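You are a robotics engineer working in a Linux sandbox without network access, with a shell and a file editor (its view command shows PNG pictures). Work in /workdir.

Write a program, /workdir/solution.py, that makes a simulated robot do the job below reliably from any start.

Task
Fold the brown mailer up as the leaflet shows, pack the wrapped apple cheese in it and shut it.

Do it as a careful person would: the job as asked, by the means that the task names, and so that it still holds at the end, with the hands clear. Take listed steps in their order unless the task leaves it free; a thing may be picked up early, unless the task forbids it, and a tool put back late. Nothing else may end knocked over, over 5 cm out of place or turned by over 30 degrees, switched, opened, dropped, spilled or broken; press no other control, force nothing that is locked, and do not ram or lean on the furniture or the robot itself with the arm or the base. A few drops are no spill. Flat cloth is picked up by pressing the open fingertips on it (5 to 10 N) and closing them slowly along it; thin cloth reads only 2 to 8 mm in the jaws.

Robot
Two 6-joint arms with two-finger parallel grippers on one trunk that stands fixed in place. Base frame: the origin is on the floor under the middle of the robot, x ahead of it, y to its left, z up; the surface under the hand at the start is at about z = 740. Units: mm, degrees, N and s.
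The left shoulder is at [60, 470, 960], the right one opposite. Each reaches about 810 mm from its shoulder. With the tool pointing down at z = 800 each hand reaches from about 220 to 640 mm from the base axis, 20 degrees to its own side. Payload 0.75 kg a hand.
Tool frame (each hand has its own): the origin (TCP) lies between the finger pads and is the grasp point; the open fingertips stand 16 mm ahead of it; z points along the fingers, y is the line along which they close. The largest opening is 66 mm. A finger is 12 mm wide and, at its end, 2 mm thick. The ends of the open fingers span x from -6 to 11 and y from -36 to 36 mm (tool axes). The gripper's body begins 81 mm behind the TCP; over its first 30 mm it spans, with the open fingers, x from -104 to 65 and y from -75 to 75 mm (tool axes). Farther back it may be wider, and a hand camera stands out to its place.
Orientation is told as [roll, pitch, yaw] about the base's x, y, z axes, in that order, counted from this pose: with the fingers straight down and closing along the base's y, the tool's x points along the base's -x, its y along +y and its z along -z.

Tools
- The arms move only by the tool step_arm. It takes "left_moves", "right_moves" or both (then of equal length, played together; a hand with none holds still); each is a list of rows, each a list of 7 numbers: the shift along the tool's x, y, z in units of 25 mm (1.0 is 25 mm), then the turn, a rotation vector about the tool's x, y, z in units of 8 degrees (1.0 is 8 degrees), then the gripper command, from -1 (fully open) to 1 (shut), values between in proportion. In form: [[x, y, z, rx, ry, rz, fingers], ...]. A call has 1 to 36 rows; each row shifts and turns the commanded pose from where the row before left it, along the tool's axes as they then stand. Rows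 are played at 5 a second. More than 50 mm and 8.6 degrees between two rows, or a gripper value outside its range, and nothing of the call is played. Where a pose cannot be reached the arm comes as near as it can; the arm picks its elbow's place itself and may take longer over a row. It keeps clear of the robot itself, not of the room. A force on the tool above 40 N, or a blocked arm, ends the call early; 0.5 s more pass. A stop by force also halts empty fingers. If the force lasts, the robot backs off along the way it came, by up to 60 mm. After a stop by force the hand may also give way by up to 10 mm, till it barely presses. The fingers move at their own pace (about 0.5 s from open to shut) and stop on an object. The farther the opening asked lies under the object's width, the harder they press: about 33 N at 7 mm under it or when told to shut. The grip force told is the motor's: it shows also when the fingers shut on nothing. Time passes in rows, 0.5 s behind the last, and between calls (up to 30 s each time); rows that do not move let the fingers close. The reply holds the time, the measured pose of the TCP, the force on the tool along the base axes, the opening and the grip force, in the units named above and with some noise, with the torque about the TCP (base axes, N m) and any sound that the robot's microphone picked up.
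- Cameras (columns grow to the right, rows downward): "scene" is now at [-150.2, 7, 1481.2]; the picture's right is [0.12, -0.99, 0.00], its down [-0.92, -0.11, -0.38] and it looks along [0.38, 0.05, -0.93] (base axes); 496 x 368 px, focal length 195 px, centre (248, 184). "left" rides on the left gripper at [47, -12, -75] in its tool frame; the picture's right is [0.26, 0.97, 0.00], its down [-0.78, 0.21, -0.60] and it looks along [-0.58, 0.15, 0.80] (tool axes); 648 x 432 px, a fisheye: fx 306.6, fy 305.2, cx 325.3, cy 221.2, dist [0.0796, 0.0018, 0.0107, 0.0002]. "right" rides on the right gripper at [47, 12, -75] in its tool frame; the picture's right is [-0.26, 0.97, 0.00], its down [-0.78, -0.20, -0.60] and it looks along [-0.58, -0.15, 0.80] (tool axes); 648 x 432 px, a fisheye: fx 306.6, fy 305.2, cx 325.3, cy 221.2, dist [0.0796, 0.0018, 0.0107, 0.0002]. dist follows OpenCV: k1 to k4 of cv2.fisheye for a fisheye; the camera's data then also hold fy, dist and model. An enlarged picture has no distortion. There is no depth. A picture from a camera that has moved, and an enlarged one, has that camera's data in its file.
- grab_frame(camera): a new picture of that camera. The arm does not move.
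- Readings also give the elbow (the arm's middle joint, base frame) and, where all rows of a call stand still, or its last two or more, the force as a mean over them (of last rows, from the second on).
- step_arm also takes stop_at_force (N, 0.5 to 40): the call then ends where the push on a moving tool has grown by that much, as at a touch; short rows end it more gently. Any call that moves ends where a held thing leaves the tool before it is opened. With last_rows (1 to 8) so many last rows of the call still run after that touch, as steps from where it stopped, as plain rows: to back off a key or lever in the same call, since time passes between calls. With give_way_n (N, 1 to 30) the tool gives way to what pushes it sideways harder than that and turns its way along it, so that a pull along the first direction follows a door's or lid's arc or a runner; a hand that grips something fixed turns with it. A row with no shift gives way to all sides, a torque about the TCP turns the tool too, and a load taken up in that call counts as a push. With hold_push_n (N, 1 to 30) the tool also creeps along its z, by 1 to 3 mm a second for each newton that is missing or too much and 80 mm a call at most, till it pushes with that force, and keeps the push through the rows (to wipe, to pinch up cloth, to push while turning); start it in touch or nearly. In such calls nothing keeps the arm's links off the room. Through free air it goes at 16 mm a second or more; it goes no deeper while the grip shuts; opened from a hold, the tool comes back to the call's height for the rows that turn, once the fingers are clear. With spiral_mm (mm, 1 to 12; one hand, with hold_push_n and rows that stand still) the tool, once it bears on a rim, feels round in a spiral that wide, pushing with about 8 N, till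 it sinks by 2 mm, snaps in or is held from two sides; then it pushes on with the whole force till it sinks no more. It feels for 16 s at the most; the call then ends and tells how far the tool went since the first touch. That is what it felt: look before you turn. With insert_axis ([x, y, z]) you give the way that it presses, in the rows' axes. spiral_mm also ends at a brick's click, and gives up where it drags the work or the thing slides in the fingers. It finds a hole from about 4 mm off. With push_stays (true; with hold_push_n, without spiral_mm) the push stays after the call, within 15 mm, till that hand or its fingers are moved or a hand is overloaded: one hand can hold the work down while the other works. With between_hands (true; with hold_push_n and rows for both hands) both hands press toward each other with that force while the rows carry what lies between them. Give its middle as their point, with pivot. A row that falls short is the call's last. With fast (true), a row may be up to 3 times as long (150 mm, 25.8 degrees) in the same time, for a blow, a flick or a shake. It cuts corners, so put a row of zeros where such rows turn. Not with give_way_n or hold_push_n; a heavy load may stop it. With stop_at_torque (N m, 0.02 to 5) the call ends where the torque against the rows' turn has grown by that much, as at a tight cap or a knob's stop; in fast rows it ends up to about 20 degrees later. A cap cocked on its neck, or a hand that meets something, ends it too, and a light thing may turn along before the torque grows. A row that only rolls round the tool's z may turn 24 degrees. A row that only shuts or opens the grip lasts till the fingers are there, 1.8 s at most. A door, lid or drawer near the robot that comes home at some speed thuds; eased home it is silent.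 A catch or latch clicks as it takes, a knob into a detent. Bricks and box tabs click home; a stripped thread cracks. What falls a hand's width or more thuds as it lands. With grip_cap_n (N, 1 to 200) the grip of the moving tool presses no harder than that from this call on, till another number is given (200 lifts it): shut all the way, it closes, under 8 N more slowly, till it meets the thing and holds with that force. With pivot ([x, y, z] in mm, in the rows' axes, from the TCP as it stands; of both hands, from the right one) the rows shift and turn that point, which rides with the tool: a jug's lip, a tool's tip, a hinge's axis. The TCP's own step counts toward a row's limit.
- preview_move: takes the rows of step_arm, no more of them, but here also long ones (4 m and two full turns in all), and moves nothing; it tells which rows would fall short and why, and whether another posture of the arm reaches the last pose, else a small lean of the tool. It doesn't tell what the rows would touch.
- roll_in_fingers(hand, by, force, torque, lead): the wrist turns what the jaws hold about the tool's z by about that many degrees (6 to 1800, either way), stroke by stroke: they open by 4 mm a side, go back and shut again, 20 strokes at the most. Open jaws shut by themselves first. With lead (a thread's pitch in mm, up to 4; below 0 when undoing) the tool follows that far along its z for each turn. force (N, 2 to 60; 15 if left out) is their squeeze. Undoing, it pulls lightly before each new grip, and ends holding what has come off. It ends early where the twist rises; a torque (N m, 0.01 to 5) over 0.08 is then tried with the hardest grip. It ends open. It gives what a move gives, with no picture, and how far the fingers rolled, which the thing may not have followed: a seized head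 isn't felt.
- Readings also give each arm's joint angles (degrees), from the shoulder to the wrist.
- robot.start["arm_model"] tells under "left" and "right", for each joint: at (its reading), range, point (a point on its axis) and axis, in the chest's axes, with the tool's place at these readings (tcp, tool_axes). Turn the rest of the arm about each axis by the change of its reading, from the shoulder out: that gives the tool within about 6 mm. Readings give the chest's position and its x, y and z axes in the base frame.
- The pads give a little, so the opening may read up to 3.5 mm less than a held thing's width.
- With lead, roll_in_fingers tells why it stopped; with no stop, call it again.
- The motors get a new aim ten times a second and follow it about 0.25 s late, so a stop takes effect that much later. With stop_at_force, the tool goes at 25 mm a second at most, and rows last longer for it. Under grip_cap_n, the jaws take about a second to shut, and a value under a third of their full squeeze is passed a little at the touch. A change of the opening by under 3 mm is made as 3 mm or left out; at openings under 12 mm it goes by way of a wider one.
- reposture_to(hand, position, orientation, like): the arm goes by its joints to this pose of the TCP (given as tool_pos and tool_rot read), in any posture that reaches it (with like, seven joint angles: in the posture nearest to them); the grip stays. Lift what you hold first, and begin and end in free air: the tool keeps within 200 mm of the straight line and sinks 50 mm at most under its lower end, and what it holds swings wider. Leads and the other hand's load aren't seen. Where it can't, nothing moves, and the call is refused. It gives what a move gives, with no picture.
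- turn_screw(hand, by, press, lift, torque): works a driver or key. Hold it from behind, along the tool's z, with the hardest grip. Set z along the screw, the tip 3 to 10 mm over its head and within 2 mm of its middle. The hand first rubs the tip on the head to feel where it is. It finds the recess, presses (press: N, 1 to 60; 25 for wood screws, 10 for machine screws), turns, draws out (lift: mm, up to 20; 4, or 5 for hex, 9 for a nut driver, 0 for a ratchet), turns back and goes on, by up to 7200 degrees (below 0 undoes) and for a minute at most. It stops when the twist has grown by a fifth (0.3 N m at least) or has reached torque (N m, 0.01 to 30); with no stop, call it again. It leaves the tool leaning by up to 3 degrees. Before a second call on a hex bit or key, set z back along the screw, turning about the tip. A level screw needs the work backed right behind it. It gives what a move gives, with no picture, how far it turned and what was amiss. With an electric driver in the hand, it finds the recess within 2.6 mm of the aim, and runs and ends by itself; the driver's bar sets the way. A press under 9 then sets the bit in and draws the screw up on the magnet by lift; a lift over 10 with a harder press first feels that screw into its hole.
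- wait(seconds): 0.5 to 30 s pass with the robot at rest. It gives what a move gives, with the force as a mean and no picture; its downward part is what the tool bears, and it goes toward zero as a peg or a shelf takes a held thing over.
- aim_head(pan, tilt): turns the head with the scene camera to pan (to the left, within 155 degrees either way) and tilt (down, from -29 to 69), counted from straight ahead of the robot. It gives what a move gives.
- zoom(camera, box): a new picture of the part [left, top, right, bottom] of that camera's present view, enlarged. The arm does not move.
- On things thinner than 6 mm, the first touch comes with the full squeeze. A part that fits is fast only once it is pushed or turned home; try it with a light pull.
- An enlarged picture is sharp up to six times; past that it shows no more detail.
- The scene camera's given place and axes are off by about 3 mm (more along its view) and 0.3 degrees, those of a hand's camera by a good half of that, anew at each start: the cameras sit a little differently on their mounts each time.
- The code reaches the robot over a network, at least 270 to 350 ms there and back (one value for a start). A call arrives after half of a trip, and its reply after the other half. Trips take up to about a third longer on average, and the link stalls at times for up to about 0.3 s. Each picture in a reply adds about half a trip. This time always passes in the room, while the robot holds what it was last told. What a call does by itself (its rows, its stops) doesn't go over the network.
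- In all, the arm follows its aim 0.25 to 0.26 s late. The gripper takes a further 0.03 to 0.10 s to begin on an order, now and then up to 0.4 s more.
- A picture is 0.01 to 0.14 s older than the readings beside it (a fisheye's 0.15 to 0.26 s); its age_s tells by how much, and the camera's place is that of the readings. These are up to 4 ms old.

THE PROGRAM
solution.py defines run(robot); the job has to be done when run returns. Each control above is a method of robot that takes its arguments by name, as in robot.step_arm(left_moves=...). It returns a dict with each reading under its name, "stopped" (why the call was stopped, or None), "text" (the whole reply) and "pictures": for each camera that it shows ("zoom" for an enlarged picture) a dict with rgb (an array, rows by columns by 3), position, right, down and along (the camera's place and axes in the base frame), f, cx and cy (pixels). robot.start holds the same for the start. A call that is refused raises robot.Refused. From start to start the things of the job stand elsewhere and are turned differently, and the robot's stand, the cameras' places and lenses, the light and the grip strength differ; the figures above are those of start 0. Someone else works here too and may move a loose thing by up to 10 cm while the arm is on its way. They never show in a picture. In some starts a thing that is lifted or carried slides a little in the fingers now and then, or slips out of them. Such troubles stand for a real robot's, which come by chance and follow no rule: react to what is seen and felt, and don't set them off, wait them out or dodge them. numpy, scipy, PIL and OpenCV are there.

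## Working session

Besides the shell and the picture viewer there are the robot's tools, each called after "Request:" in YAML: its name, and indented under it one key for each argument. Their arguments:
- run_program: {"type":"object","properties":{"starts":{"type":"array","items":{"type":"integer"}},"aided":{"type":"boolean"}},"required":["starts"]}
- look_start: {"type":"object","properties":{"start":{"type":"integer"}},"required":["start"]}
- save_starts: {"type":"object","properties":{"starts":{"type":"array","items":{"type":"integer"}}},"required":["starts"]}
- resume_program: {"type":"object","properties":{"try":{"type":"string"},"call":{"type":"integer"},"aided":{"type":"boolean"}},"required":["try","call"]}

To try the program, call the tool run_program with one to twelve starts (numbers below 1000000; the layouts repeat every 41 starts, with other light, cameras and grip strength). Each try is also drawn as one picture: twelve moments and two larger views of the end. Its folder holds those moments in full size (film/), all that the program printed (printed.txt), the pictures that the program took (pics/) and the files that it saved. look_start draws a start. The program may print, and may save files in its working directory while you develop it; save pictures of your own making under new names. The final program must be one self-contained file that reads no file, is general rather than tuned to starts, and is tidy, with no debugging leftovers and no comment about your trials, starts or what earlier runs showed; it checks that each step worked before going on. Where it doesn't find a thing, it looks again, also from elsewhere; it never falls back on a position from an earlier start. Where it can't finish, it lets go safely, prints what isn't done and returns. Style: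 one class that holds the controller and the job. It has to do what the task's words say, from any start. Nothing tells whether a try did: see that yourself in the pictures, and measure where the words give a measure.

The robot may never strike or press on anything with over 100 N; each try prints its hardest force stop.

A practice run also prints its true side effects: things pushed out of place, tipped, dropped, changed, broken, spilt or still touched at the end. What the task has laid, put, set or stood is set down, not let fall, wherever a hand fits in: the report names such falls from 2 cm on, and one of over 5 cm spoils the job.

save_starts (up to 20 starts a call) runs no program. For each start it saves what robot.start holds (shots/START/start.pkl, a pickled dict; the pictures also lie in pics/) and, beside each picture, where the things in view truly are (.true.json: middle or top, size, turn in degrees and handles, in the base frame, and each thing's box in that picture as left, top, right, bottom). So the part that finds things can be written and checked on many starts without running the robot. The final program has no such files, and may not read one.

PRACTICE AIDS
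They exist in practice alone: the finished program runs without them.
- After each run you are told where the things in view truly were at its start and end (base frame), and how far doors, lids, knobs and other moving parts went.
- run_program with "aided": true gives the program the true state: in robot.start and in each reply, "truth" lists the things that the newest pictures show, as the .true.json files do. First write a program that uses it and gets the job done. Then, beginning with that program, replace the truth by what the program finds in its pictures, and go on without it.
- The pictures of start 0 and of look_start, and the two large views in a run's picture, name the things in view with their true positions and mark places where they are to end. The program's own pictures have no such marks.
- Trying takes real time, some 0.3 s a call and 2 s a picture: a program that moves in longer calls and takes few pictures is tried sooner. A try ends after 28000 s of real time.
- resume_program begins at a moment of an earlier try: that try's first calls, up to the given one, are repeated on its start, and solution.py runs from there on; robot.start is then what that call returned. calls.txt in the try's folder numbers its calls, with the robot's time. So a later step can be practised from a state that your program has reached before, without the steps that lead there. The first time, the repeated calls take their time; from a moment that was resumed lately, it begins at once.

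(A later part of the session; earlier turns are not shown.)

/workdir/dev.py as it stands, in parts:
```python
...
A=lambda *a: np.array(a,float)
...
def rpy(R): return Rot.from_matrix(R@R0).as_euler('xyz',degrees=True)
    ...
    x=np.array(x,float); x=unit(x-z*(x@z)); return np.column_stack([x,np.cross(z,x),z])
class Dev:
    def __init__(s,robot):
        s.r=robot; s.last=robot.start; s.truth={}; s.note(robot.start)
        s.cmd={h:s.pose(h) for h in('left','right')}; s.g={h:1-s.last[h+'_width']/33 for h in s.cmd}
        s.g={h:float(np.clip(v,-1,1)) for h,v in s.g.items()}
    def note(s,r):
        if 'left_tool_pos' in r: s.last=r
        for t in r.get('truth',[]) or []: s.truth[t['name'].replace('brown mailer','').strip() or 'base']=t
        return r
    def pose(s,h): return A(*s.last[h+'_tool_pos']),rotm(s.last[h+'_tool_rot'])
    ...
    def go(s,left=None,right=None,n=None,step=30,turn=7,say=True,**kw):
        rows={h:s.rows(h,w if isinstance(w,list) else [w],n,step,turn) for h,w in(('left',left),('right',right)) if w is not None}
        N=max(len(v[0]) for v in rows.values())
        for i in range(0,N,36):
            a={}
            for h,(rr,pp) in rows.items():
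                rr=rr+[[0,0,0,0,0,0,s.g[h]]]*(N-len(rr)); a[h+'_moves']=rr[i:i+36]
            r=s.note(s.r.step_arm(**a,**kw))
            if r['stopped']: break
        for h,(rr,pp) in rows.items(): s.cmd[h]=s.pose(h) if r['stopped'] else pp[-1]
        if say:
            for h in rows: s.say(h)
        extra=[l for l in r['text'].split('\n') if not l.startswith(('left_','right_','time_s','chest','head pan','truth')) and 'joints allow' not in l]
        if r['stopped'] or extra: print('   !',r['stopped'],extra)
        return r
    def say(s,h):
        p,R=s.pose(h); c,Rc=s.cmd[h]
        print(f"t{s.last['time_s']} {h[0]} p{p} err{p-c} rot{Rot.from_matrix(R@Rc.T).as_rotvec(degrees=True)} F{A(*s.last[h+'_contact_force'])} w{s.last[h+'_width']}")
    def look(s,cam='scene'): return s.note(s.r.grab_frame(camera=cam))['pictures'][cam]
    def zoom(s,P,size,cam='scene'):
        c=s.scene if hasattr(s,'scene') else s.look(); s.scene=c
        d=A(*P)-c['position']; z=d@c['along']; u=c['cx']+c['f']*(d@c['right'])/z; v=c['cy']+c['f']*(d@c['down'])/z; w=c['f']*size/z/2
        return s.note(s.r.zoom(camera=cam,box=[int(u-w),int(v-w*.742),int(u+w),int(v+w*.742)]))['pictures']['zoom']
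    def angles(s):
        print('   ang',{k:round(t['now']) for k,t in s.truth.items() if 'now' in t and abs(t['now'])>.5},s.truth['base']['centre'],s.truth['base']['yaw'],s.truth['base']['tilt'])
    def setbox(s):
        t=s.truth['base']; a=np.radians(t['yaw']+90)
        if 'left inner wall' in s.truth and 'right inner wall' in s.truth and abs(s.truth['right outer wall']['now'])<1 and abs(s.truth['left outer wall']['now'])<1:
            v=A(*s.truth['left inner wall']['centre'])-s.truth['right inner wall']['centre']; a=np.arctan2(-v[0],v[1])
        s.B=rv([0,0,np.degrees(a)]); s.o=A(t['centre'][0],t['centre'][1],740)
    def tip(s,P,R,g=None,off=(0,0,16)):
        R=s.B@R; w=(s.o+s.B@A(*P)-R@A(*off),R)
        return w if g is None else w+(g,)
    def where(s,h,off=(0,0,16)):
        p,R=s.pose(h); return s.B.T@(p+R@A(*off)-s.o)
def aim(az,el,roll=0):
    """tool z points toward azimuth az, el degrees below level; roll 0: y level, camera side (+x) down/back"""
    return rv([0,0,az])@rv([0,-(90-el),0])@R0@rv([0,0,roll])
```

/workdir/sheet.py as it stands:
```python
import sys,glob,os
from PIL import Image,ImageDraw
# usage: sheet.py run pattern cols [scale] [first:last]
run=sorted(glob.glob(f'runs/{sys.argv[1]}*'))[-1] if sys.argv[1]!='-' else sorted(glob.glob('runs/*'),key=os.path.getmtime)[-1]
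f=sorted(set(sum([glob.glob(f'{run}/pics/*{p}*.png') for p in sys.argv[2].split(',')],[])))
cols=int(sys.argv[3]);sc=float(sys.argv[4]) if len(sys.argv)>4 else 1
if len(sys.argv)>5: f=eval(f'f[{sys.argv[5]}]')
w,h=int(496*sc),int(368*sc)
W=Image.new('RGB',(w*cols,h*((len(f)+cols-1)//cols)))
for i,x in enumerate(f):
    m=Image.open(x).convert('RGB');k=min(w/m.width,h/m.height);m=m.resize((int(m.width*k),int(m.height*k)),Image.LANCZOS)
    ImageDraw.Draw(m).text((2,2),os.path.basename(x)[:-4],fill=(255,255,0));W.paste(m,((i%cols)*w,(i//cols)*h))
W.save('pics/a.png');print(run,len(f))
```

Request:
run_program:
  starts: [39]
  aided: true

```text
start 39: the program ran to its end; ended at 47 s after 31 calls; force stops 1, the hardest at 40 N; side effects: parcel box is still touched; picture: runs/007_start39/film.png
truly, at the start (base frame, mm): brown mailer middle [320.0, 117.0, 741.0], turned -89.0 degrees; wrapped apple cheese middle [266.0, -230.0, 756.0], turned -92.0 degrees; brown mailer inside top [324.0, 117.0, 743.0], turned -89.0 degrees; brown mailer left outer wall middle [316.0, 247.0, 741.0], turned to 0.0 degrees (shut 90.0, open 0.0); brown mailer right inner wall middle [325.0, -82.0, 741.0], turned to 0.0 degrees (shut 90.0, open 0.0); brown mailer back wall middle [413.0, 120.0, 741.0], turned to -0.0 degrees (shut 90.0, open 0.0); brown mailer right wall top middle [324.0, -47.0, 741.0], turned to 0.0 degrees (shut 90.0, open 0.0); brown mailer front wall middle [227.0, 115.0, 741.0], turned to 0.0 degrees (shut 90.0, open 0.0); brown mailer right front ear middle [231.0, -7.0, 741.0], turned to -0.0 degrees (shut 90.0, open 0.0); brown mailer right outer wall middle [323.0, -13.0, 741.0], turned to 0.0 degrees (shut 90.0, open 0.0);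 brown mailer left back ear middle [408.0, 242.0, 741.0], turned to 0.0 degrees (shut 90.0, open 0.0); brown mailer left wall top middle [315.0, 282.0, 741.0], turned to 0.0 degrees (shut 90.0, open 0.0); brown mailer left front ear middle [225.0, 237.0, 741.0], turned to -0.0 degrees (shut 90.0, open 0.0); brown mailer left inner wall middle [314.0, 316.0, 741.0], turned to 0.0 degrees (shut 90.0, open 0.0); brown mailer right back ear middle [414.0, -3.0, 741.0], turned to 0.0 degrees (shut 90.0, open 0.0); brown mailer lid middle [504.0, 122.0, 741.0], turned to 0.0 degrees (shut 90.0, open 0.0)
truly, at the end (base frame, mm): brown mailer middle [325.0, 110.0, 741.0], turned -88.0 degrees; wrapped apple cheese middle [275.0, -211.0, 756.0], turned -91.0 degrees; brown mailer inside top [329.0, 111.0, 743.0], turned -88.0 degrees; brown mailer left outer wall middle [321.0, 240.0, 742.0], turned to 0.0 degrees (shut 90.0, open 0.0); brown mailer front wall middle [232.0, 108.0, 742.0], turned to 0.0 degrees (shut 90.0, open 0.0); brown mailer back wall middle [418.0, 113.0, 741.0], turned to -0.0 degrees (shut 90.0, open 0.0); brown mailer left front ear middle [230.0, 230.0, 742.0], turned to 0.0 degrees (shut 90.0, open 0.0); brown mailer left wall top middle [320.0, 275.0, 742.0], turned to -0.0 degrees (shut 90.0, open 0.0); brown mailer left back ear middle [413.0, 235.0, 742.0], turned to 0.0 degrees (shut 90.0, open 0.0); brown mailer right inner wall middle [330.0, -89.0, 742.0], turned to -0.0 degrees (shut 90.0, open 0.0); brown mailer right wall top middle [329.0, -54.0, 742.0], turned to -0.0 degrees (shut 90.0, open 0.0); brown mailer left inner wall middle [319.0, 310.0, 742.0], turned to -0.0 degrees (shut 90.0, open 0.0); brown mailer right outer wall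 middle [328.0, -19.0, 742.0], turned to 0.0 degrees (shut 90.0, open 0.0); brown mailer right front ear middle [236.0, -14.0, 742.0], turned to 0.0 degrees (shut 90.0, open 0.0); brown mailer right back ear middle [420.0, -9.0, 742.0], turned to 0.0 degrees (shut 90.0, open 0.0); brown mailer lid middle [509.0, 115.0, 741.0], turned to 0.0 degrees (shut 90.0, open 0.0)
truly, parts that move: brown mailer left outer wall turns from 90 (shut) to 0 (open) degrees: 0 at the start, 0 to 0 on the way, 0 at the end; brown mailer right inner wall turns from 90 (shut) to 0 (open) degrees: 0 at the start, 0 to 0 on the way, -0 at the end; brown mailer back wall turns from 90 (shut) to 0 (open) degrees: -0 at the start, -0 to -0 on the way, -0 at the end; brown mailer right wall top turns from 90 (shut) to 0 (open) degrees: 0 at the start, 0 to 0 on the way, -0 at the end; brown mailer front wall turns from 90 (shut) to 0 (open) degrees: 0 at the start, 0 to 0 on the way, 0 at the end; brown mailer right front ear turns from 90 (shut) to 0 (open) degrees: -0 at the start, -0 to -0 on the way, 0 at the end; brown mailer right outer wall turns from 90 (shut) to 0 (open) degrees: 0 at the start, 0 to 0 on the way, 0 at the end; brown mailer left back ear turns from 90 (shut) to 0 (open) degrees: 0 at the start, 0 to 0 on the way, 0 at the end
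ps so far: 1, the hardest at 40 N', 'stopped in row 2 (right hand): the force on the tool passed its limit at 40 N (the readings are from after the stop); the commanded pose is now the measured one']
[ 4.4 30.8  8.5] [   3.7 -244.7    8.8]
t12.8 r p[ 335.  -131.7  759.8] err[ 8.2 -3.9 13.2] rot[ 0.9 -0.7 -1.3] F[-10.5 -14.8  31.2] w0.0
   ! None ['stops so far: 1, the hardest at 40 N']
[ 4.4 30.8  8.6] [   8.5 -239.     7.3]
   ang {} [324.0, 110.0, 742.0] -88.0 0
t14.5 r p[ 338.4 -127.7  760. ] err[11.8 -6.9 13.4] rot[ 0.9 -0.9 -1.8] F[-11.1 -17.2  29.7] w0.0
   ! None ['stops so far: 1, the hardest at 40 N']
[ 4.2 30.8  8.6] [  12.1 -235.1    7.5]
   ang {} [324.0, 110.0, 741.0] -88.0 0
t16.1 r p[ 340.1 -122.3  759.9] err[13.7 -7.5 12.3] rot[ 0.8 -1.2 -1.8] F[ -7.7 -14.8  25.8] w0.0
   ! None ['stops so far: 1, the hardest at 40 N']
[ 4.2 30.8  8.6] [  14.1 -229.8    7.4]
   ang {} [324.0, 110.0, 742.0] -88.0 0
t18.0 r p[ 327.  -114.4  758.1] err[ 0.6 -1.6  0.5] rot[ 0.  -0.3 -0.1] F[-2.4 -1.7  2. ] w0.0
   ! None ['stops so far: 1, the hardest at 40 N']
[ 4.1 30.8  8.7] [   0.7 -221.7    5.5]
   ang {} [325.0, 110.0, 741.0] -88.0 0
t20.2 r p[ 323.1 -112.9  763.3] err[-3.1 -6.1 -9.3] rot[-0.9  0.9  0. ] F[-0.6 -1.7 -4.6] w0.0
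   ! None ['stops so far: 1, the hardest at 40 N']
[ 4.1 30.8  8.7] [  -3.5 -220.2   10.5]
   ang {} [325.0, 110.0, 741.0] -88.0 0
t23.1 r p[322.9 -98.9 787.7] err[-2.9 -6.1 -9.9] rot[-1.   0.9  0. ] F[-1.5 -1.5 -4.5] w0.0
   ! None ['stops so far: 1, the hardest at 40 N']
[ 4.1 30.8  8.7] [  -3.3 -206.3   34.9]
   ang {} [325.0, 110.0, 741.0] -88.0 0
t26.3 r p[322.3 -70.1 810.7] err[ -2.7  -7.3 -11.9] rot[-1.2  0.8  0. ] F[ 0.1 -1.6 -5.7] w0.0
   ! None ['stops so far: 1, the hardest at 40 N']
[ 4.1 30.8  8.8] [  -3.1 -177.5   57.9]
   ang {} [325.0, 110.0, 741.0] -88.0 0
t29.8 r p[323.9 -27.4 835.7] err[ 0.  -4.6 -1.9] rot[-0.4 -0.   0. ] F[-4.4 -6.7  2.1] w0.0
   ! None ['stops so far: 1, the hardest at 40 N']
[ 4.1 30.8  8.8] [  -0.1 -134.7   83. ]
   ang {} [325.0, 110.0, 741.0] -88.0 0
t32.8 r p[322.4   4.1 838.7] err[-0.6 -5.1 -3.9] rot[-0.5 -0.   0.1] F[-4.4 -7.6  1.6] w0.0
   ! None ['stops so far: 1, the hardest at 40 N']
[ 4.1 30.9  8.8] [  -0.7 -103.2   86. ]
   ang {} [325.0, 110.0, 741.0] -88.0 0
t35.2 r p[ 327.2 -141.5  865.2] err[ 0.   1.3 -7.4] rot[-0.4  0.4  0. ] F[ 6.   5.  -2.4] w0.0
   ! None ['stops so far: 1, the hardest at 40 N']
   ang {} [325.0, 110.0, 741.0] -88.0 0
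   ang {} [325.0, 110.0, 741.0] -88.0 0
```

```bash
cd /workdir; head -12 runs/007*/printed.txt | cut -c1-200; python3 sheet.py 007 zoom 3 1 0:6
```

```text
t4.7 l p[316.6 158.4 819.6] err[ 0.2 -4.9  5.1] rot[-0.5 -0.4 -0.4] F[ 0.1 -2.1  3.4] w0.0
t4.7 r p[ 328.7 -137.7  819.3] err[1.5 5.1 6.7] rot[ 0.8 -0.4  0. ] F[-0.3  1.2  2.2] w0.0
t5.9 l p[316.7 158.2 775.5] err[ 0.3 -5.1  6. ] rot[-0.6 -0.3 -0.4] F[ 0.1 -1.4  2.5] w0.0
t5.9 r p[ 327.  -139.6  773.2] err[-0.2  3.2  5.6] rot[ 0.5  0.1 -0.1] F[-2.2 -2.2  2.6] w0.0
t7.3 l p[316.2 159.1 764.2] err[-0.2 -4.2  4.7] rot[-0.6 -0.1 -0.2] F[-0.9 -0.3  3.6] w0.0
t7.3 r p[ 326.3 -140.2  763.6] err[-0.9  2.6  3. ] rot[ 0.4  0.3 -0.3] F[-3.7 -3.2  4.3] w0.0
[-0.3 35.7  9.8] [  -0.8 -247.3   11.1]
t8.7 l p[318.8 156.6 762.7] err[ 2.4 -6.7 13.2] rot[-1.5 -0.7 -0.1] F[-6.6  9.  19.1] w0.0
t8.7 r p[ 328.3 -139.8  759.6] err[1.1 3.  9. ] rot[ 0.8  0.2 -0.9] F[-8.1 -8.2 21.5] w0.0
[ 2.4 32.9  8.4] [   1.3 -246.9    7.1]
t10.2 l p[320.8 154.8 762.7] err[0. 0. 0.] rot[0. 0. 0.] F[-1.   1.   3.9] w0.0
t10.2 r p[ 330.5 -137.7  761.1] err[0. 0. 0.] rot[0. 0. 0.] F[1.8 1.5 0.8] w0.0
runs/007_start39 6
```

View /workdir/pics/a.png

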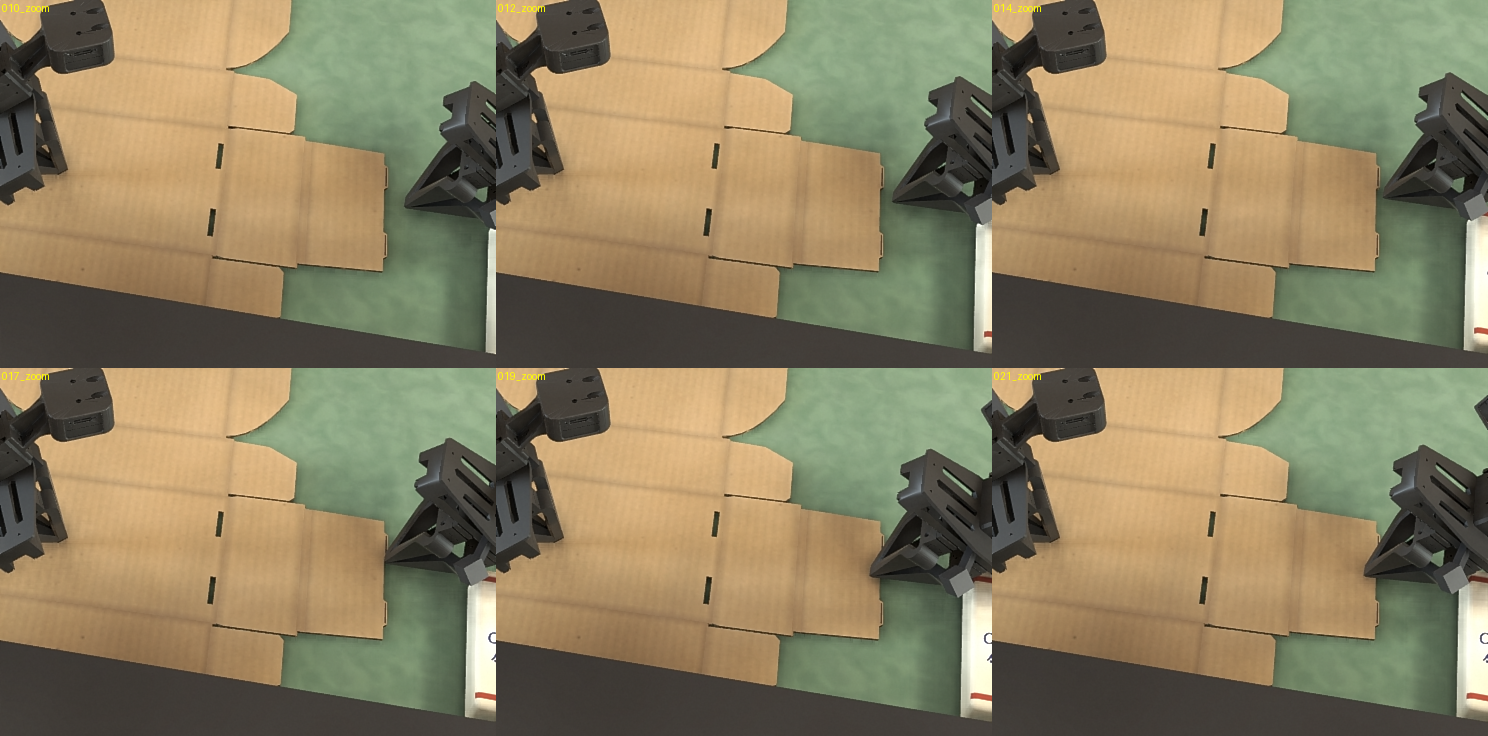

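```bash
cd /workdir; python3 - <<'E'
s=open('dev.py').read()
s=s.replace("and 'joints allow' not in l]","and 'joints allow' not in l and 'stops so far' not in l]")
s=s.replace("class Dev:\n","import builtins\n_log=[]\ndef print(*a):\n    if not _log: _log.append(open('log.txt','w'))\n    builtins.print(*a,file=_log[0],flush=True)\nclass Dev:\n")
s=s.replace("""        print(f"t{s.last['time_s']} {h[0]} p{p} err{p-c} rot{Rot.from_matrix(R@Rc.T).as_rotvec(degrees=True)} F{A(*s.last[h+'_contact_force'])} w{s.last[h+'_width']}")""",
"""        f=lambda v:' '.join(f'{x:.0f}' for x in v)
        if hasattr(s,'B'): print(f"t{s.last['time_s']:.0f} {h[0]} tip {s.where(h)} err {f(p-c)} F {f(s.last[h+'_contact_force'])} w{s.last[h+'_width']:.0f}")
        else: print(h,p)""")
s+='''
def touch(d,h,depth=25,force=4,back=0):
    p,R=d.cmd[h]; d.go(**{h:(p-A(0,0,depth),R)},step=2,stop_at_force=force)
    return d.pose(h)[0]
'''
open('dev.py','w').write(s)
E
cat > l.sh <<'E'
cat $(ls -dt runs/*/ | head -1)log.txt | cut -c1-${1:-220}
E
cat > solution.py <<'E'
import sys; sys.path.insert(0,'/workdir')
from dev import *
def run(robot):
    d=Dev(robot)
    d.note(robot.aim_head(pan=20,tilt=55)); d.look(); d.setbox()
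    RR=aim(70,62); RL=aim(-90,52,90)
    d.go(right=d.tip((0,-20,60),RR,1),left=d.tip((0,250,60),RL,1))
    d.go(right=d.tip((0,-20,15),RR),left=d.tip((0,250,15),RL))
    touch(d,'right'); d.go(right=(d.cmd['right'][0]-A(0,0,5),None))
    touch(d,'left'); z0=d.where('left')[2]
    c=d.o+A(0,150,30)
    d.zoom(c,350); d.setbox()
    for y,z in((235,-2),(228,-2),(222,-2),(218,5),(212,20),(200,45),(170,70),(130,85),(98,90)):
        d.go(left=d.tip((0,y,z+z0),RL),step=4); d.zoom(c,350); d.angles()
    d.go(left=d.tip((0,250,120),RL)); d.zoom(c,350); d.angles()
    robot.wait(seconds=10); d.zoom(c,350); d.angles()
E
```

```text
(no output)
```

Request:
run_program:
  starts: [39]
  aided: true

```text
start 39: the program ran to its end; ended at 55 s after 31 calls; force stops 0; side effects: none; picture: runs/008_start39/film.png
truly, at the start (base frame, mm): brown mailer middle [320.0, 117.0, 741.0], turned -89.0 degrees; wrapped apple cheese middle [266.0, -230.0, 756.0], turned -92.0 degrees; brown mailer inside top [324.0, 117.0, 743.0], turned -89.0 degrees; brown mailer left outer wall middle [316.0, 247.0, 741.0], turned to 0.0 degrees (shut 90.0, open 0.0); brown mailer right inner wall middle [325.0, -82.0, 741.0], turned to 0.0 degrees (shut 90.0, open 0.0); brown mailer back wall middle [413.0, 120.0, 741.0], turned to -0.0 degrees (shut 90.0, open 0.0); brown mailer right wall top middle [324.0, -47.0, 741.0], turned to 0.0 degrees (shut 90.0, open 0.0); brown mailer front wall middle [227.0, 115.0, 741.0], turned to 0.0 degrees (shut 90.0, open 0.0); brown mailer right front ear middle [231.0, -7.0, 741.0], turned to -0.0 degrees (shut 90.0, open 0.0); brown mailer right outer wall middle [323.0, -13.0, 741.0], turned to 0.0 degrees (shut 90.0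, open 0.0); brown mailer left back ear middle [408.0, 242.0, 741.0], turned to 0.0 degrees (shut 90.0, open 0.0); brown mailer left wall top middle [315.0, 282.0, 741.0], turned to 0.0 degrees (shut 90.0, open 0.0); brown mailer left front ear middle [225.0, 237.0, 741.0], turned to -0.0 degrees (shut 90.0, open 0.0); brown mailer left inner wall middle [314.0, 316.0, 741.0], turned to 0.0 degrees (shut 90.0, open 0.0); brown mailer right back ear middle [414.0, -3.0, 741.0], turned to 0.0 degrees (shut 90.0, open 0.0); brown mailer lid middle [504.0, 122.0, 741.0], turned to 0.0 degrees (shut 90.0, open 0.0)
truly, at the end (base frame, mm): brown mailer middle [320.0, 117.0, 741.0], turned -89.0 degrees; wrapped apple cheese middle [266.0, -230.0, 756.0], turned -92.0 degrees; brown mailer inside top [324.0, 117.0, 743.0], turned -89.0 degrees; brown mailer front wall middle [227.0, 115.0, 741.0], turned to 0.0 degrees (shut 90.0, open 0.0); brown mailer back wall middle [413.0, 120.0, 741.0], turned to -0.0 degrees (shut 90.0, open 0.0); brown mailer right outer wall middle [323.0, -13.0, 741.0], turned to 0.0 degrees (shut 90.0, open 0.0); brown mailer right front ear middle [231.0, -7.0, 741.0], turned to -0.0 degrees (shut 90.0, open 0.0); brown mailer right back ear middle [414.0, -3.0, 741.0], turned to 0.0 degrees (shut 90.0, open 0.0); brown mailer right wall top middle [324.0, -47.0, 741.0], turned to 0.0 degrees (shut 90.0, open 0.0); brown mailer left outer wall middle [316.0, 247.0, 741.0], turned to 0.0 degrees (shut 90.0, open 0.0); brown mailer left front ear middle [225.0, 237.0, 741.0], turned to -0.0 degrees (shut 90.0, open 0.0); brown mailer left back ear middle [408.0, 242.0, 741.0], turned to 0.0 degrees (shut 90.0, open 0.0); brown mailer right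 inner wall middle [325.0, -82.0, 741.0], turned to 0.0 degrees (shut 90.0, open 0.0); brown mailer lid middle [504.0, 122.0, 741.0], turned to 0.0 degrees (shut 90.0, open 0.0); brown mailer left wall top middle [315.0, 282.0, 741.0], turned to 0.0 degrees (shut 90.0, open 0.0); brown mailer right lid wing middle [508.0, 12.0, 741.0], turned to 0.0 degrees (shut 90.0, open 0.0)
truly, parts that move: brown mailer left outer wall turns from 90 (shut) to 0 (open) degrees: 0 at the start, 0 to 0 on the way, 0 at the end; brown mailer right inner wall turns from 90 (shut) to 0 (open) degrees: 0 at the start, 0 to 0 on the way, 0 at the end; brown mailer back wall turns from 90 (shut) to 0 (open) degrees: -0 at the start, -0 to -0 on the way, -0 at the end; brown mailer right wall top turns from 90 (shut) to 0 (open) degrees: 0 at the start, 0 to 0 on the way, 0 at the end; brown mailer front wall turns from 90 (shut) to 0 (open) degrees: 0 at the start, 0 to 0 on the way, 0 at the end; brown mailer right front ear turns from 90 (shut) to 0 (open) degrees: -0 at the start, -0 to -0 on the way, -0 at the end; brown mailer right outer wall turns from 90 (shut) to 0 (open) degrees: 0 at the start, 0 to 0 on the way, 0 at the end; brown mailer left back ear turns from 90 (shut) to 0 (open) degrees: 0 at the start, 0 to 0 on the way, 0 at the end
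```

```bash
cd /workdir; sh l.sh; python3 sheet.py - zoom 4 .75
```

```text
t7 l tip [  4.8 194.3 115.8] err 3 -57 56 F -0 -2 3 w0
t7 r tip [ -3.  -21.7  61.2] err -3 -2 1 F -5 -8 2 w0
   ! None ['left hand out of reach, approached as far as the arm can: row 21 (row 21: joint 6 at its end (1 is at the shoulder); short by 15.0 mm and 7.0 degrees)']
t8 l tip [  5.3 194.4 114.9] err 3 -57 100 F -0 -0 3 w0
t8 r tip [ -2.  -20.3  41.8] err -2 -0 27 F -3 -3 3 w0
   ! None ['left hand out of reach, approached as far as the arm can: row 1 (row 1: joint 6 at its end (1 is at the shoulder); short by 20.0 mm and 0.0 degrees)']
t11 r tip [ -2.  -20.9  17.3] err 0 0 0 F 0 -1 -1 w0
   ! stopped in row 12 (right hand): the force on the tool changed by as much as was asked; the commanded pose now lies on the row's line, as far along as the tool got ["stopped in row 12 (right hand): the force on the t
t12 r tip [ -1.7 -20.6  17.5] err 0 0 5 F -5 -9 3 w0
t13 l tip [  5.6 195.8 113.8] err 4 -55 124 F -1 1 1 w0
   ! None ['left hand out of reach, approached as far as the arm can: row 3 (row 3: joint 6 at its end (1 is at the shoulder); short by 4.0 mm and 0.0 degrees)']
t21 l tip [ 37.2 190.5 223. ] err 35 -45 112 F -0 -1 -5 w0
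   ang {} [320.0, 117.0, 741.0] -89.0 0
t23 l tip [ 42.2 188.6 225.9] err 40 -40 115 F -4 4 -1 w0
   ang {} [320.0, 117.0, 741.0] -89.0 0
t24 l tip [ 46.  184.1 226. ] err 44 -38 115 F -6 4 -2 w0
   ang {} [320.0, 117.0, 741.0] -89.0 0
t26 l tip [ 50.  181.3 231.4] err 48 -37 113 F -3 2 -3 w0
   ang {} [320.0, 117.0, 741.0] -89.0 0
t29 l tip [ 57.5 177.5 246.4] err 55 -34 113 F -4 2 -3 w0
   ang {} [320.0, 117.0, 741.0] -89.0 0
t31 l tip [ 69.1 169.6 269.7] err 67 -30 111 F -5 2 -2 w0
   ang {} [320.0, 117.0, 741.0] -89.0 0
t34 l tip [ 94.9 148.2 291. ] err 92 -21 108 F -6 2 -2 w0
   ang {} [320.0, 117.0, 741.0] -89.0 0
t38 l tip [123.8 118.7 300.9] err 121 -9 103 F -6 3 -3 w0
   ang {} [320.0, 117.0, 741.0] -89.0 0
t41 l tip [144.2  94.3 302.6] err 141 -1 99 F -7 4 -3 w0
   ang {} [320.0, 117.0, 741.0] -89.0 0
t43 l tip [ 32.5 202.3 234.4] err 31 -48 115 F 5 -1 1 w0
   ang {} [320.0, 117.0, 741.0] -89.0 0
   ang {} [320.0, 117.0, 741.0] -89.0 0
runs/008_start39 12
```

View /workdir/pics/a.png

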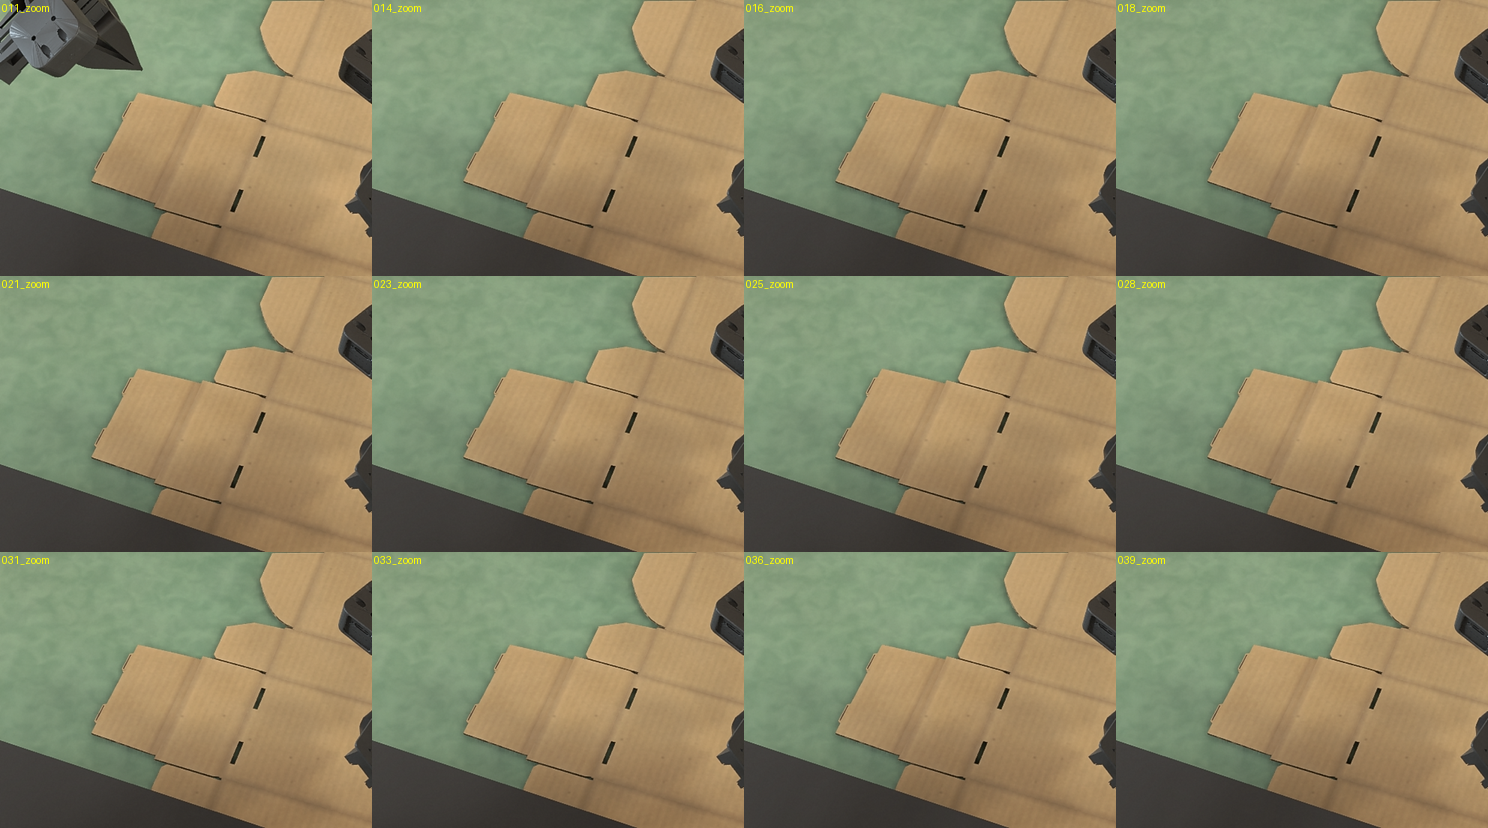

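```bash
cd /workdir; cat >> dev.py <<'E'
LO=A(-175,-104,2,-175,-105,-175); HI=A(175,70,178,175,126,175)
MIR=np.diag([1.,-1,1])
def ry(a): c,s=np.cos(a),np.sin(a); return np.array([[c,0,s],[0,1,0],[-s,0,c]])
def rz(a): c,s=np.cos(a),np.sin(a); return np.array([[c,-s,0],[s,c,0],[0,0,1]])
def rx(a): c,s=np.cos(a),np.sin(a); return np.array([[1,0,0],[0,c,-s],[0,s,c]])
TF=np.array([[0,0,1.],[0,1,0],[-1,0,0]])
def fk(h,q,pts=False):
    q=np.radians(q); S=A(60,-470,960)
    R=rz(q[0])@ry(q[1]); E=S+R@A(60,0,300); R=R@ry(q[2]-np.pi/2); W=E+R@A(300,0,0)
    R=R@rx(q[3])@ry(q[4])@rx(q[5]); p=W+R@A(199.8,0,0); R=R@TF
    if h=='left': p,R,E,W,S=MIR@p,MIR@R@MIR,MIR@E,MIR@W,MIR@S
    return (p,R,S,E,W) if pts else (p,R)
def ik(h,p,R):
    if h=='left': p,R=MIR@p,MIR@R@MIR
    w=p-R[:,2]*199.8-A(60,-470,960); q1=np.arctan2(w[1],w[0]); r=np.hypot(w[0],w[1]); D=np.hypot(r,w[2]); L=np.hypot(60,300)
    c=(D*D-L*L-9e4)/(600*L)
    if abs(c)>1: return None
    b=np.arccos(c); o=np.arctan2(60,300)
    q2=np.arctan2(r,w[2])-np.arctan2(300*np.sin(b),L+300*c)-o; q3=b+o
    M=(rz(q1)@ry(q2+q3-np.pi/2)).T@R@TF.T
    q5=np.arccos(np.clip(M[0,0],-1,1)); q4=np.arctan2(M[1,0],-M[2,0]); q6=np.arctan2(M[0,1],M[0,2])
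    return np.degrees([q1,q2,q3,q4,q5,q6])
def joints(r,h): return np.delete(r[h+'_joint angles'],2)
E
python3 - <<'E'
import pickle,builtins
from dev import *
print=builtins.print
for s in (0,3):
  st=pickle.load(open(f'shots/{s}/start.pkl','rb'))
  for h in('left','right'):
    q=joints(st,h);p,R=fk(h,q);print(p,st[h+'_tool_pos'],rpy(R),st[h+'_tool_rot'],ik(h,p,R),q)
for r in(90,-90): print(ik('left',A(320,380,760),aim(-90,52,r)))
E
sed -i 's/RL=aim(-90,52,90)/RL=aim(-90,52,-90)/; s/touch(d,.right.); d.go(right=(d.cmd\[.right.\]\[0\]-A(0,0,5),None))/touch(d,"right",force=12)/; s/touch(d,.left.);/touch(d,"left",force=10);/' solution.py; cat solution.py | sed -n 6,12p
```

```text
[300.9 472.  978.9] [300.4, 472.0, 978.9] [ 0.1  1.  -0.1] [0.1, 1.0, 0.0] [ -0.4 -19.5 125.8  -0.1  74.7  -0.5] [ -0.4 -19.5 125.8  -0.1  74.7  -0.5]
[285.5  21.  967.4] [285.2, 21.0, 967.7] [-1.2  0.7  0.4] [-1.2, 0.6, 0.4] [65.3 42.3 42.8  0.1 96.3 64.9] [65.3 42.3 42.8  0.1 96.3 64.9]
[ 377.9  290.5 1003.4] [377.5, 290.8, 1003.3] [0.5 1.1 0. ] [0.5, 1.0, 0.0] [29.4  2.7 97.6  0.1 80.9 29.4] [29.4  2.7 97.6  0.1 80.9 29.4]
[ 286.5  -25.9 1066.1] [286.8, -26.1, 1066.4] [-1.2  0.8  0.6] [-1.2, 0.8, 0.5] [ 62.9  34.   38.4   0.2 109.   62.4] [ 62.9  34.   38.4   0.2 109.   62.4]
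[ -7.2  25.  139.3  64.9  42.4 113.3]
[ -7.2  25.  139.3  64.9  42.4 -66.7]
    RR=aim(70,62); RL=aim(-90,52,-90)
    d.go(right=d.tip((0,-20,60),RR,1),left=d.tip((0,250,60),RL,1))
    d.go(right=d.tip((0,-20,15),RR),left=d.tip((0,250,15),RL))
    touch(d,"right",force=12)
    touch(d,"left",force=10); z0=d.where('left')[2]
    c=d.o+A(0,150,30)
    d.zoom(c,350); d.setbox()
```

Request:
run_program:
  starts: [39]
  aided: true

```text
start 39: the program ran to its end; ended at 49 s after 30 calls; force stops 0; side effects: none; picture: runs/009_start39/film.png
truly, at the start (base frame, mm): brown mailer middle [320.0, 117.0, 741.0], turned -89.0 degrees; wrapped apple cheese middle [266.0, -230.0, 756.0], turned -92.0 degrees; brown mailer inside top [324.0, 117.0, 743.0], turned -89.0 degrees; brown mailer left outer wall middle [316.0, 247.0, 741.0], turned to 0.0 degrees (shut 90.0, open 0.0); brown mailer right inner wall middle [325.0, -82.0, 741.0], turned to 0.0 degrees (shut 90.0, open 0.0); brown mailer back wall middle [413.0, 120.0, 741.0], turned to -0.0 degrees (shut 90.0, open 0.0); brown mailer right wall top middle [324.0, -47.0, 741.0], turned to 0.0 degrees (shut 90.0, open 0.0); brown mailer front wall middle [227.0, 115.0, 741.0], turned to 0.0 degrees (shut 90.0, open 0.0); brown mailer right front ear middle [231.0, -7.0, 741.0], turned to -0.0 degrees (shut 90.0, open 0.0); brown mailer right outer wall middle [323.0, -13.0, 741.0], turned to 0.0 degrees (shut 90.0, open 0.0); brown mailer left back ear middle [408.0, 242.0, 741.0], turned to 0.0 degrees (shut 90.0, open 0.0); brown mailer left wall top middle [315.0, 282.0, 741.0], turned to 0.0 degrees (shut 90.0, open 0.0); brown mailer left front ear middle [225.0, 237.0, 741.0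], turned to -0.0 degrees (shut 90.0, open 0.0); brown mailer left inner wall middle [314.0, 316.0, 741.0], turned to 0.0 degrees (shut 90.0, open 0.0); brown mailer right back ear middle [414.0, -3.0, 741.0], turned to 0.0 degrees (shut 90.0, open 0.0); brown mailer lid middle [504.0, 122.0, 741.0], turned to 0.0 degrees (shut 90.0, open 0.0)
truly, at the end (base frame, mm): brown mailer middle [322.0, 105.0, 742.0], turned -86.0 degrees; wrapped apple cheese middle [266.0, -230.0, 756.0], turned -92.0 degrees; brown mailer inside top [326.0, 105.0, 743.0], turned -86.0 degrees; brown mailer front wall middle [229.0, 99.0, 742.0], turned to -0.0 degrees (shut 90.0, open 0.0); brown mailer back wall middle [415.0, 111.0, 742.0], turned to 0.0 degrees (shut 90.0, open 0.0); brown mailer right outer wall middle [330.0, -25.0, 742.0], turned to 0.0 degrees (shut 90.0, open 0.0); brown mailer left outer wall middle [313.0, 235.0, 742.0], turned to -0.0 degrees (shut 90.0, open 0.0); brown mailer right front ear middle [238.0, -23.0, 742.0], turned to 0.0 degrees (shut 90.0, open 0.0); brown mailer left inner wall middle [309.0, 304.0, 742.0], turned to 0.0 degrees (shut 90.0, open 0.0); brown mailer right back ear middle [421.0, -11.0, 742.0], turned to 0.0 degrees (shut 90.0, open 0.0); brown mailer right wall top middle [333.0, -59.0, 742.0], turned to -0.0 degrees (shut 90.0, open 0.0); brown mailer left front ear middle [222.0, 221.0, 742.0], turned to 0.0 degrees (shut 90.0, open 0.0); brown mailer left back ear middle [405.0, 233.0, 742.0], turned to 0.0 degrees (shut 90.0, open 0.0); brown mailer left wall top middle [311.0, 270.0, 742.0], turned to 0.0 degrees (shut 90.0, open 0.0); brown mailer lid middle [506.0, 117.0, 741.0], turned to 0.0 degrees (shut 90.0, open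 0.0); brown mailer right inner wall middle [335.0, -94.0, 742.0], turned to 0.0 degrees (shut 90.0, open 0.0)
truly, parts that move: brown mailer left outer wall turns from 90 (shut) to 0 (open) degrees: 0 at the start, 0 to 0 on the way, -0 at the end; brown mailer right inner wall turns from 90 (shut) to 0 (open) degrees: 0 at the start, 0 to 0 on the way, 0 at the end; brown mailer back wall turns from 90 (shut) to 0 (open) degrees: -0 at the start, -0 to -0 on the way, 0 at the end; brown mailer right wall top turns from 90 (shut) to 0 (open) degrees: 0 at the start, 0 to 0 on the way, -0 at the end; brown mailer front wall turns from 90 (shut) to 0 (open) degrees: 0 at the start, 0 to 0 on the way, -0 at the end; brown mailer right front ear turns from 90 (shut) to 0 (open) degrees: -0 at the start, -0 to -0 on the way, 0 at the end; brown mailer right outer wall turns from 90 (shut) to 0 (open) degrees: 0 at the start, 0 to 0 on the way, 0 at the end; brown mailer left back ear turns from 90 (shut) to 0 (open) degrees: 0 at the start, 0 to 0 on the way, 0 at the end
```

```bash
cd /workdir; sh l.sh 130; python3 sheet.py - zoom 4 .75
```

```text
t5 l tip [  2.  244.4  62.5] err 2 -5 2 F 1 -1 3 w0
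t5 r tip [ -3.4 -22.2  61.1] err -3 -2 1 F -5 -8 2 w0
t6 l tip [ -1.4 243.7  18.1] err -1 -6 3 F -2 -1 4 w0
t6 r tip [ -2.  -20.7  17.3] err -2 -1 2 F -4 -6 3 w0
t9 r tip [ -0.1 -17.1  -1.7] err -0 3 8 F -5 -8 8 w0
t13 l tip [ -0.2 243.7  -3.7] err 0 0 0 F -1 1 1 w0
   ! stopped in row 13 (left hand): the force on the tool changed by as much as was asked; the commanded pose now lies on the row'
t15 l tip [ -2.3 239.5  -3.6] err -2 5 2 F -7 7 10 w0
   ang {} [321.0, 121.0, 742.0] -89.0 0
t17 l tip [ -1.9 239.   -3.5] err -2 11 2 F -10 19 19 w0
   ang {} [321.0, 121.0, 742.0] -89.0 0
t18 l tip [  0.5 237.5  -3.1] err -0 15 3 F -6 20 21 w0
   ang {} [321.0, 120.0, 742.0] -89.0 0
t20 l tip [ -1.  221.9  -2. ] err -1 4 -3 F 0 1 -6 w0
   ang {} [322.0, 105.0, 742.0] -86.0 0
t23 l tip [  2.7 215.5  13.3] err 3 3 -3 F 3 1 -6 w0
   ang {} [322.0, 105.0, 742.0] -86.0 0
t25 l tip [  2.8 204.6  38.1] err 3 5 -3 F 3 1 -7 w0
   ang {} [322.0, 105.0, 742.0] -86.0 0
t28 l tip [ -2.4 173.8  62.9] err -2 4 -3 F -0 -0 -6 w0
   ang {} [322.0, 105.0, 742.0] -86.0 0
t32 l tip [ -1.5 135.3  75.4] err -1 5 -6 F -1 2 -5 w0
   ang {} [322.0, 105.0, 742.0] -86.0 0
t35 l tip [  0.7 102.8  83.1] err 1 5 -3 F -4 3 2 w0
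   ang {} [322.0, 105.0, 742.0] -86.0 0
t37 l tip [ -1.2 250.3 114.3] err -1 0 -6 F 1 0 -4 w0
   ang {} [322.0, 105.0, 742.0] -86.0 0
   ang {} [322.0, 105.0, 742.0] -86.0 0
runs/009_start39 12
```

View /workdir/pics/a.png

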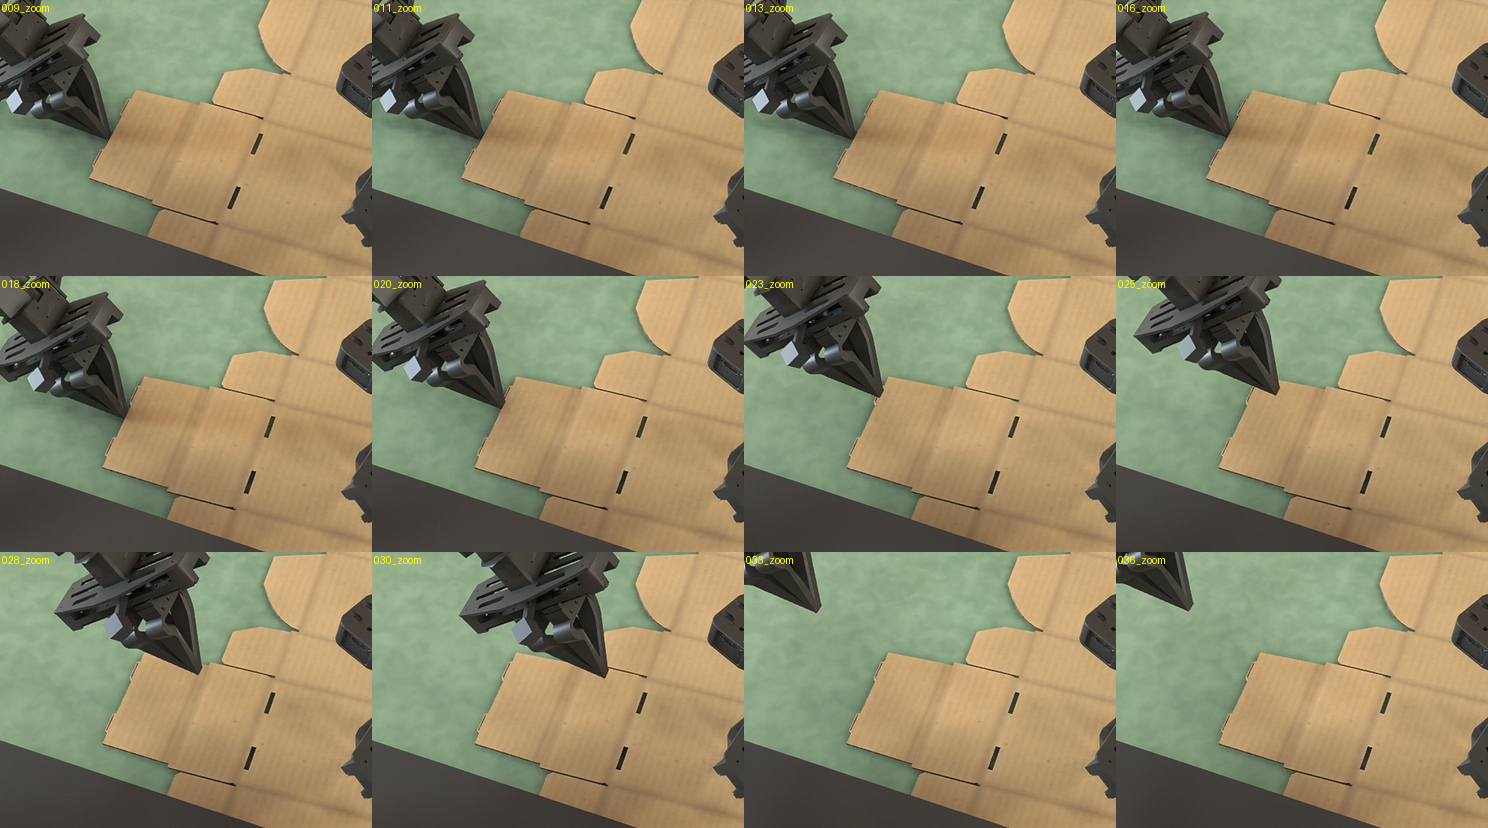

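```bash
cd /workdir; python3 - <<'E'
s=open('dev.py').read()
s=s.replace("        if say:\n","        s.rec=getattr(s,'rec',[]); s.rec.append(({k:v for k,v in r.items() if k!='pictures'},dict(s.cmd))); pickle.dump(s.rec,open('rec.pkl','wb'))\n        if say:\n")
s=s.replace("if r['stopped'] or extra: print('   !',r['stopped'],extra)","if r['stopped'] or extra: print('   !',[e[:150] for e in extra])")
open('dev.py','w').write(s)
E
cat > solution.py <<'E'
import sys; sys.path.insert(0,'/workdir')
from dev import *
def run(robot):
    d=Dev(robot)
    d.note(robot.aim_head(pan=20,tilt=55)); d.look(); d.setbox()
    RR=aim(70,62); RL=aim(-90,52,-90)
    d.go(right=d.tip((0,-20,60),RR,0),left=d.tip((0,255,60),RL,1))
    d.go(right=d.tip((0,-20,15),RR),left=d.tip((0,255,15),RL))
    d.go(right=d.tip((0,-20,0),RR),left=d.tip((0,255,0),RL),step=3)
    d.go(right=d.tip((0,-20,-15),RR),left=d.tip((0,255,-5),RL),step=3)
    c=d.o+A(0,150,30)
    d.zoom(c,350); d.setbox()
    for y,z in((242,-4),(235,-4),(230,-4),(226,-3),(226,0),(226,3),(226,6),(225,12),(222,25),(214,45),(190,70),(150,85),(110,90),(80,90)):
        d.go(left=d.tip((0,y,z),RL),step=3); d.zoom(c,350); d.angles()
    d.go(left=d.tip((0,250,120),RL)); d.zoom(c,350); d.angles()
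    robot.wait(seconds=10); d.zoom(c,350); d.angles()
E
```

```text
(no output)
```

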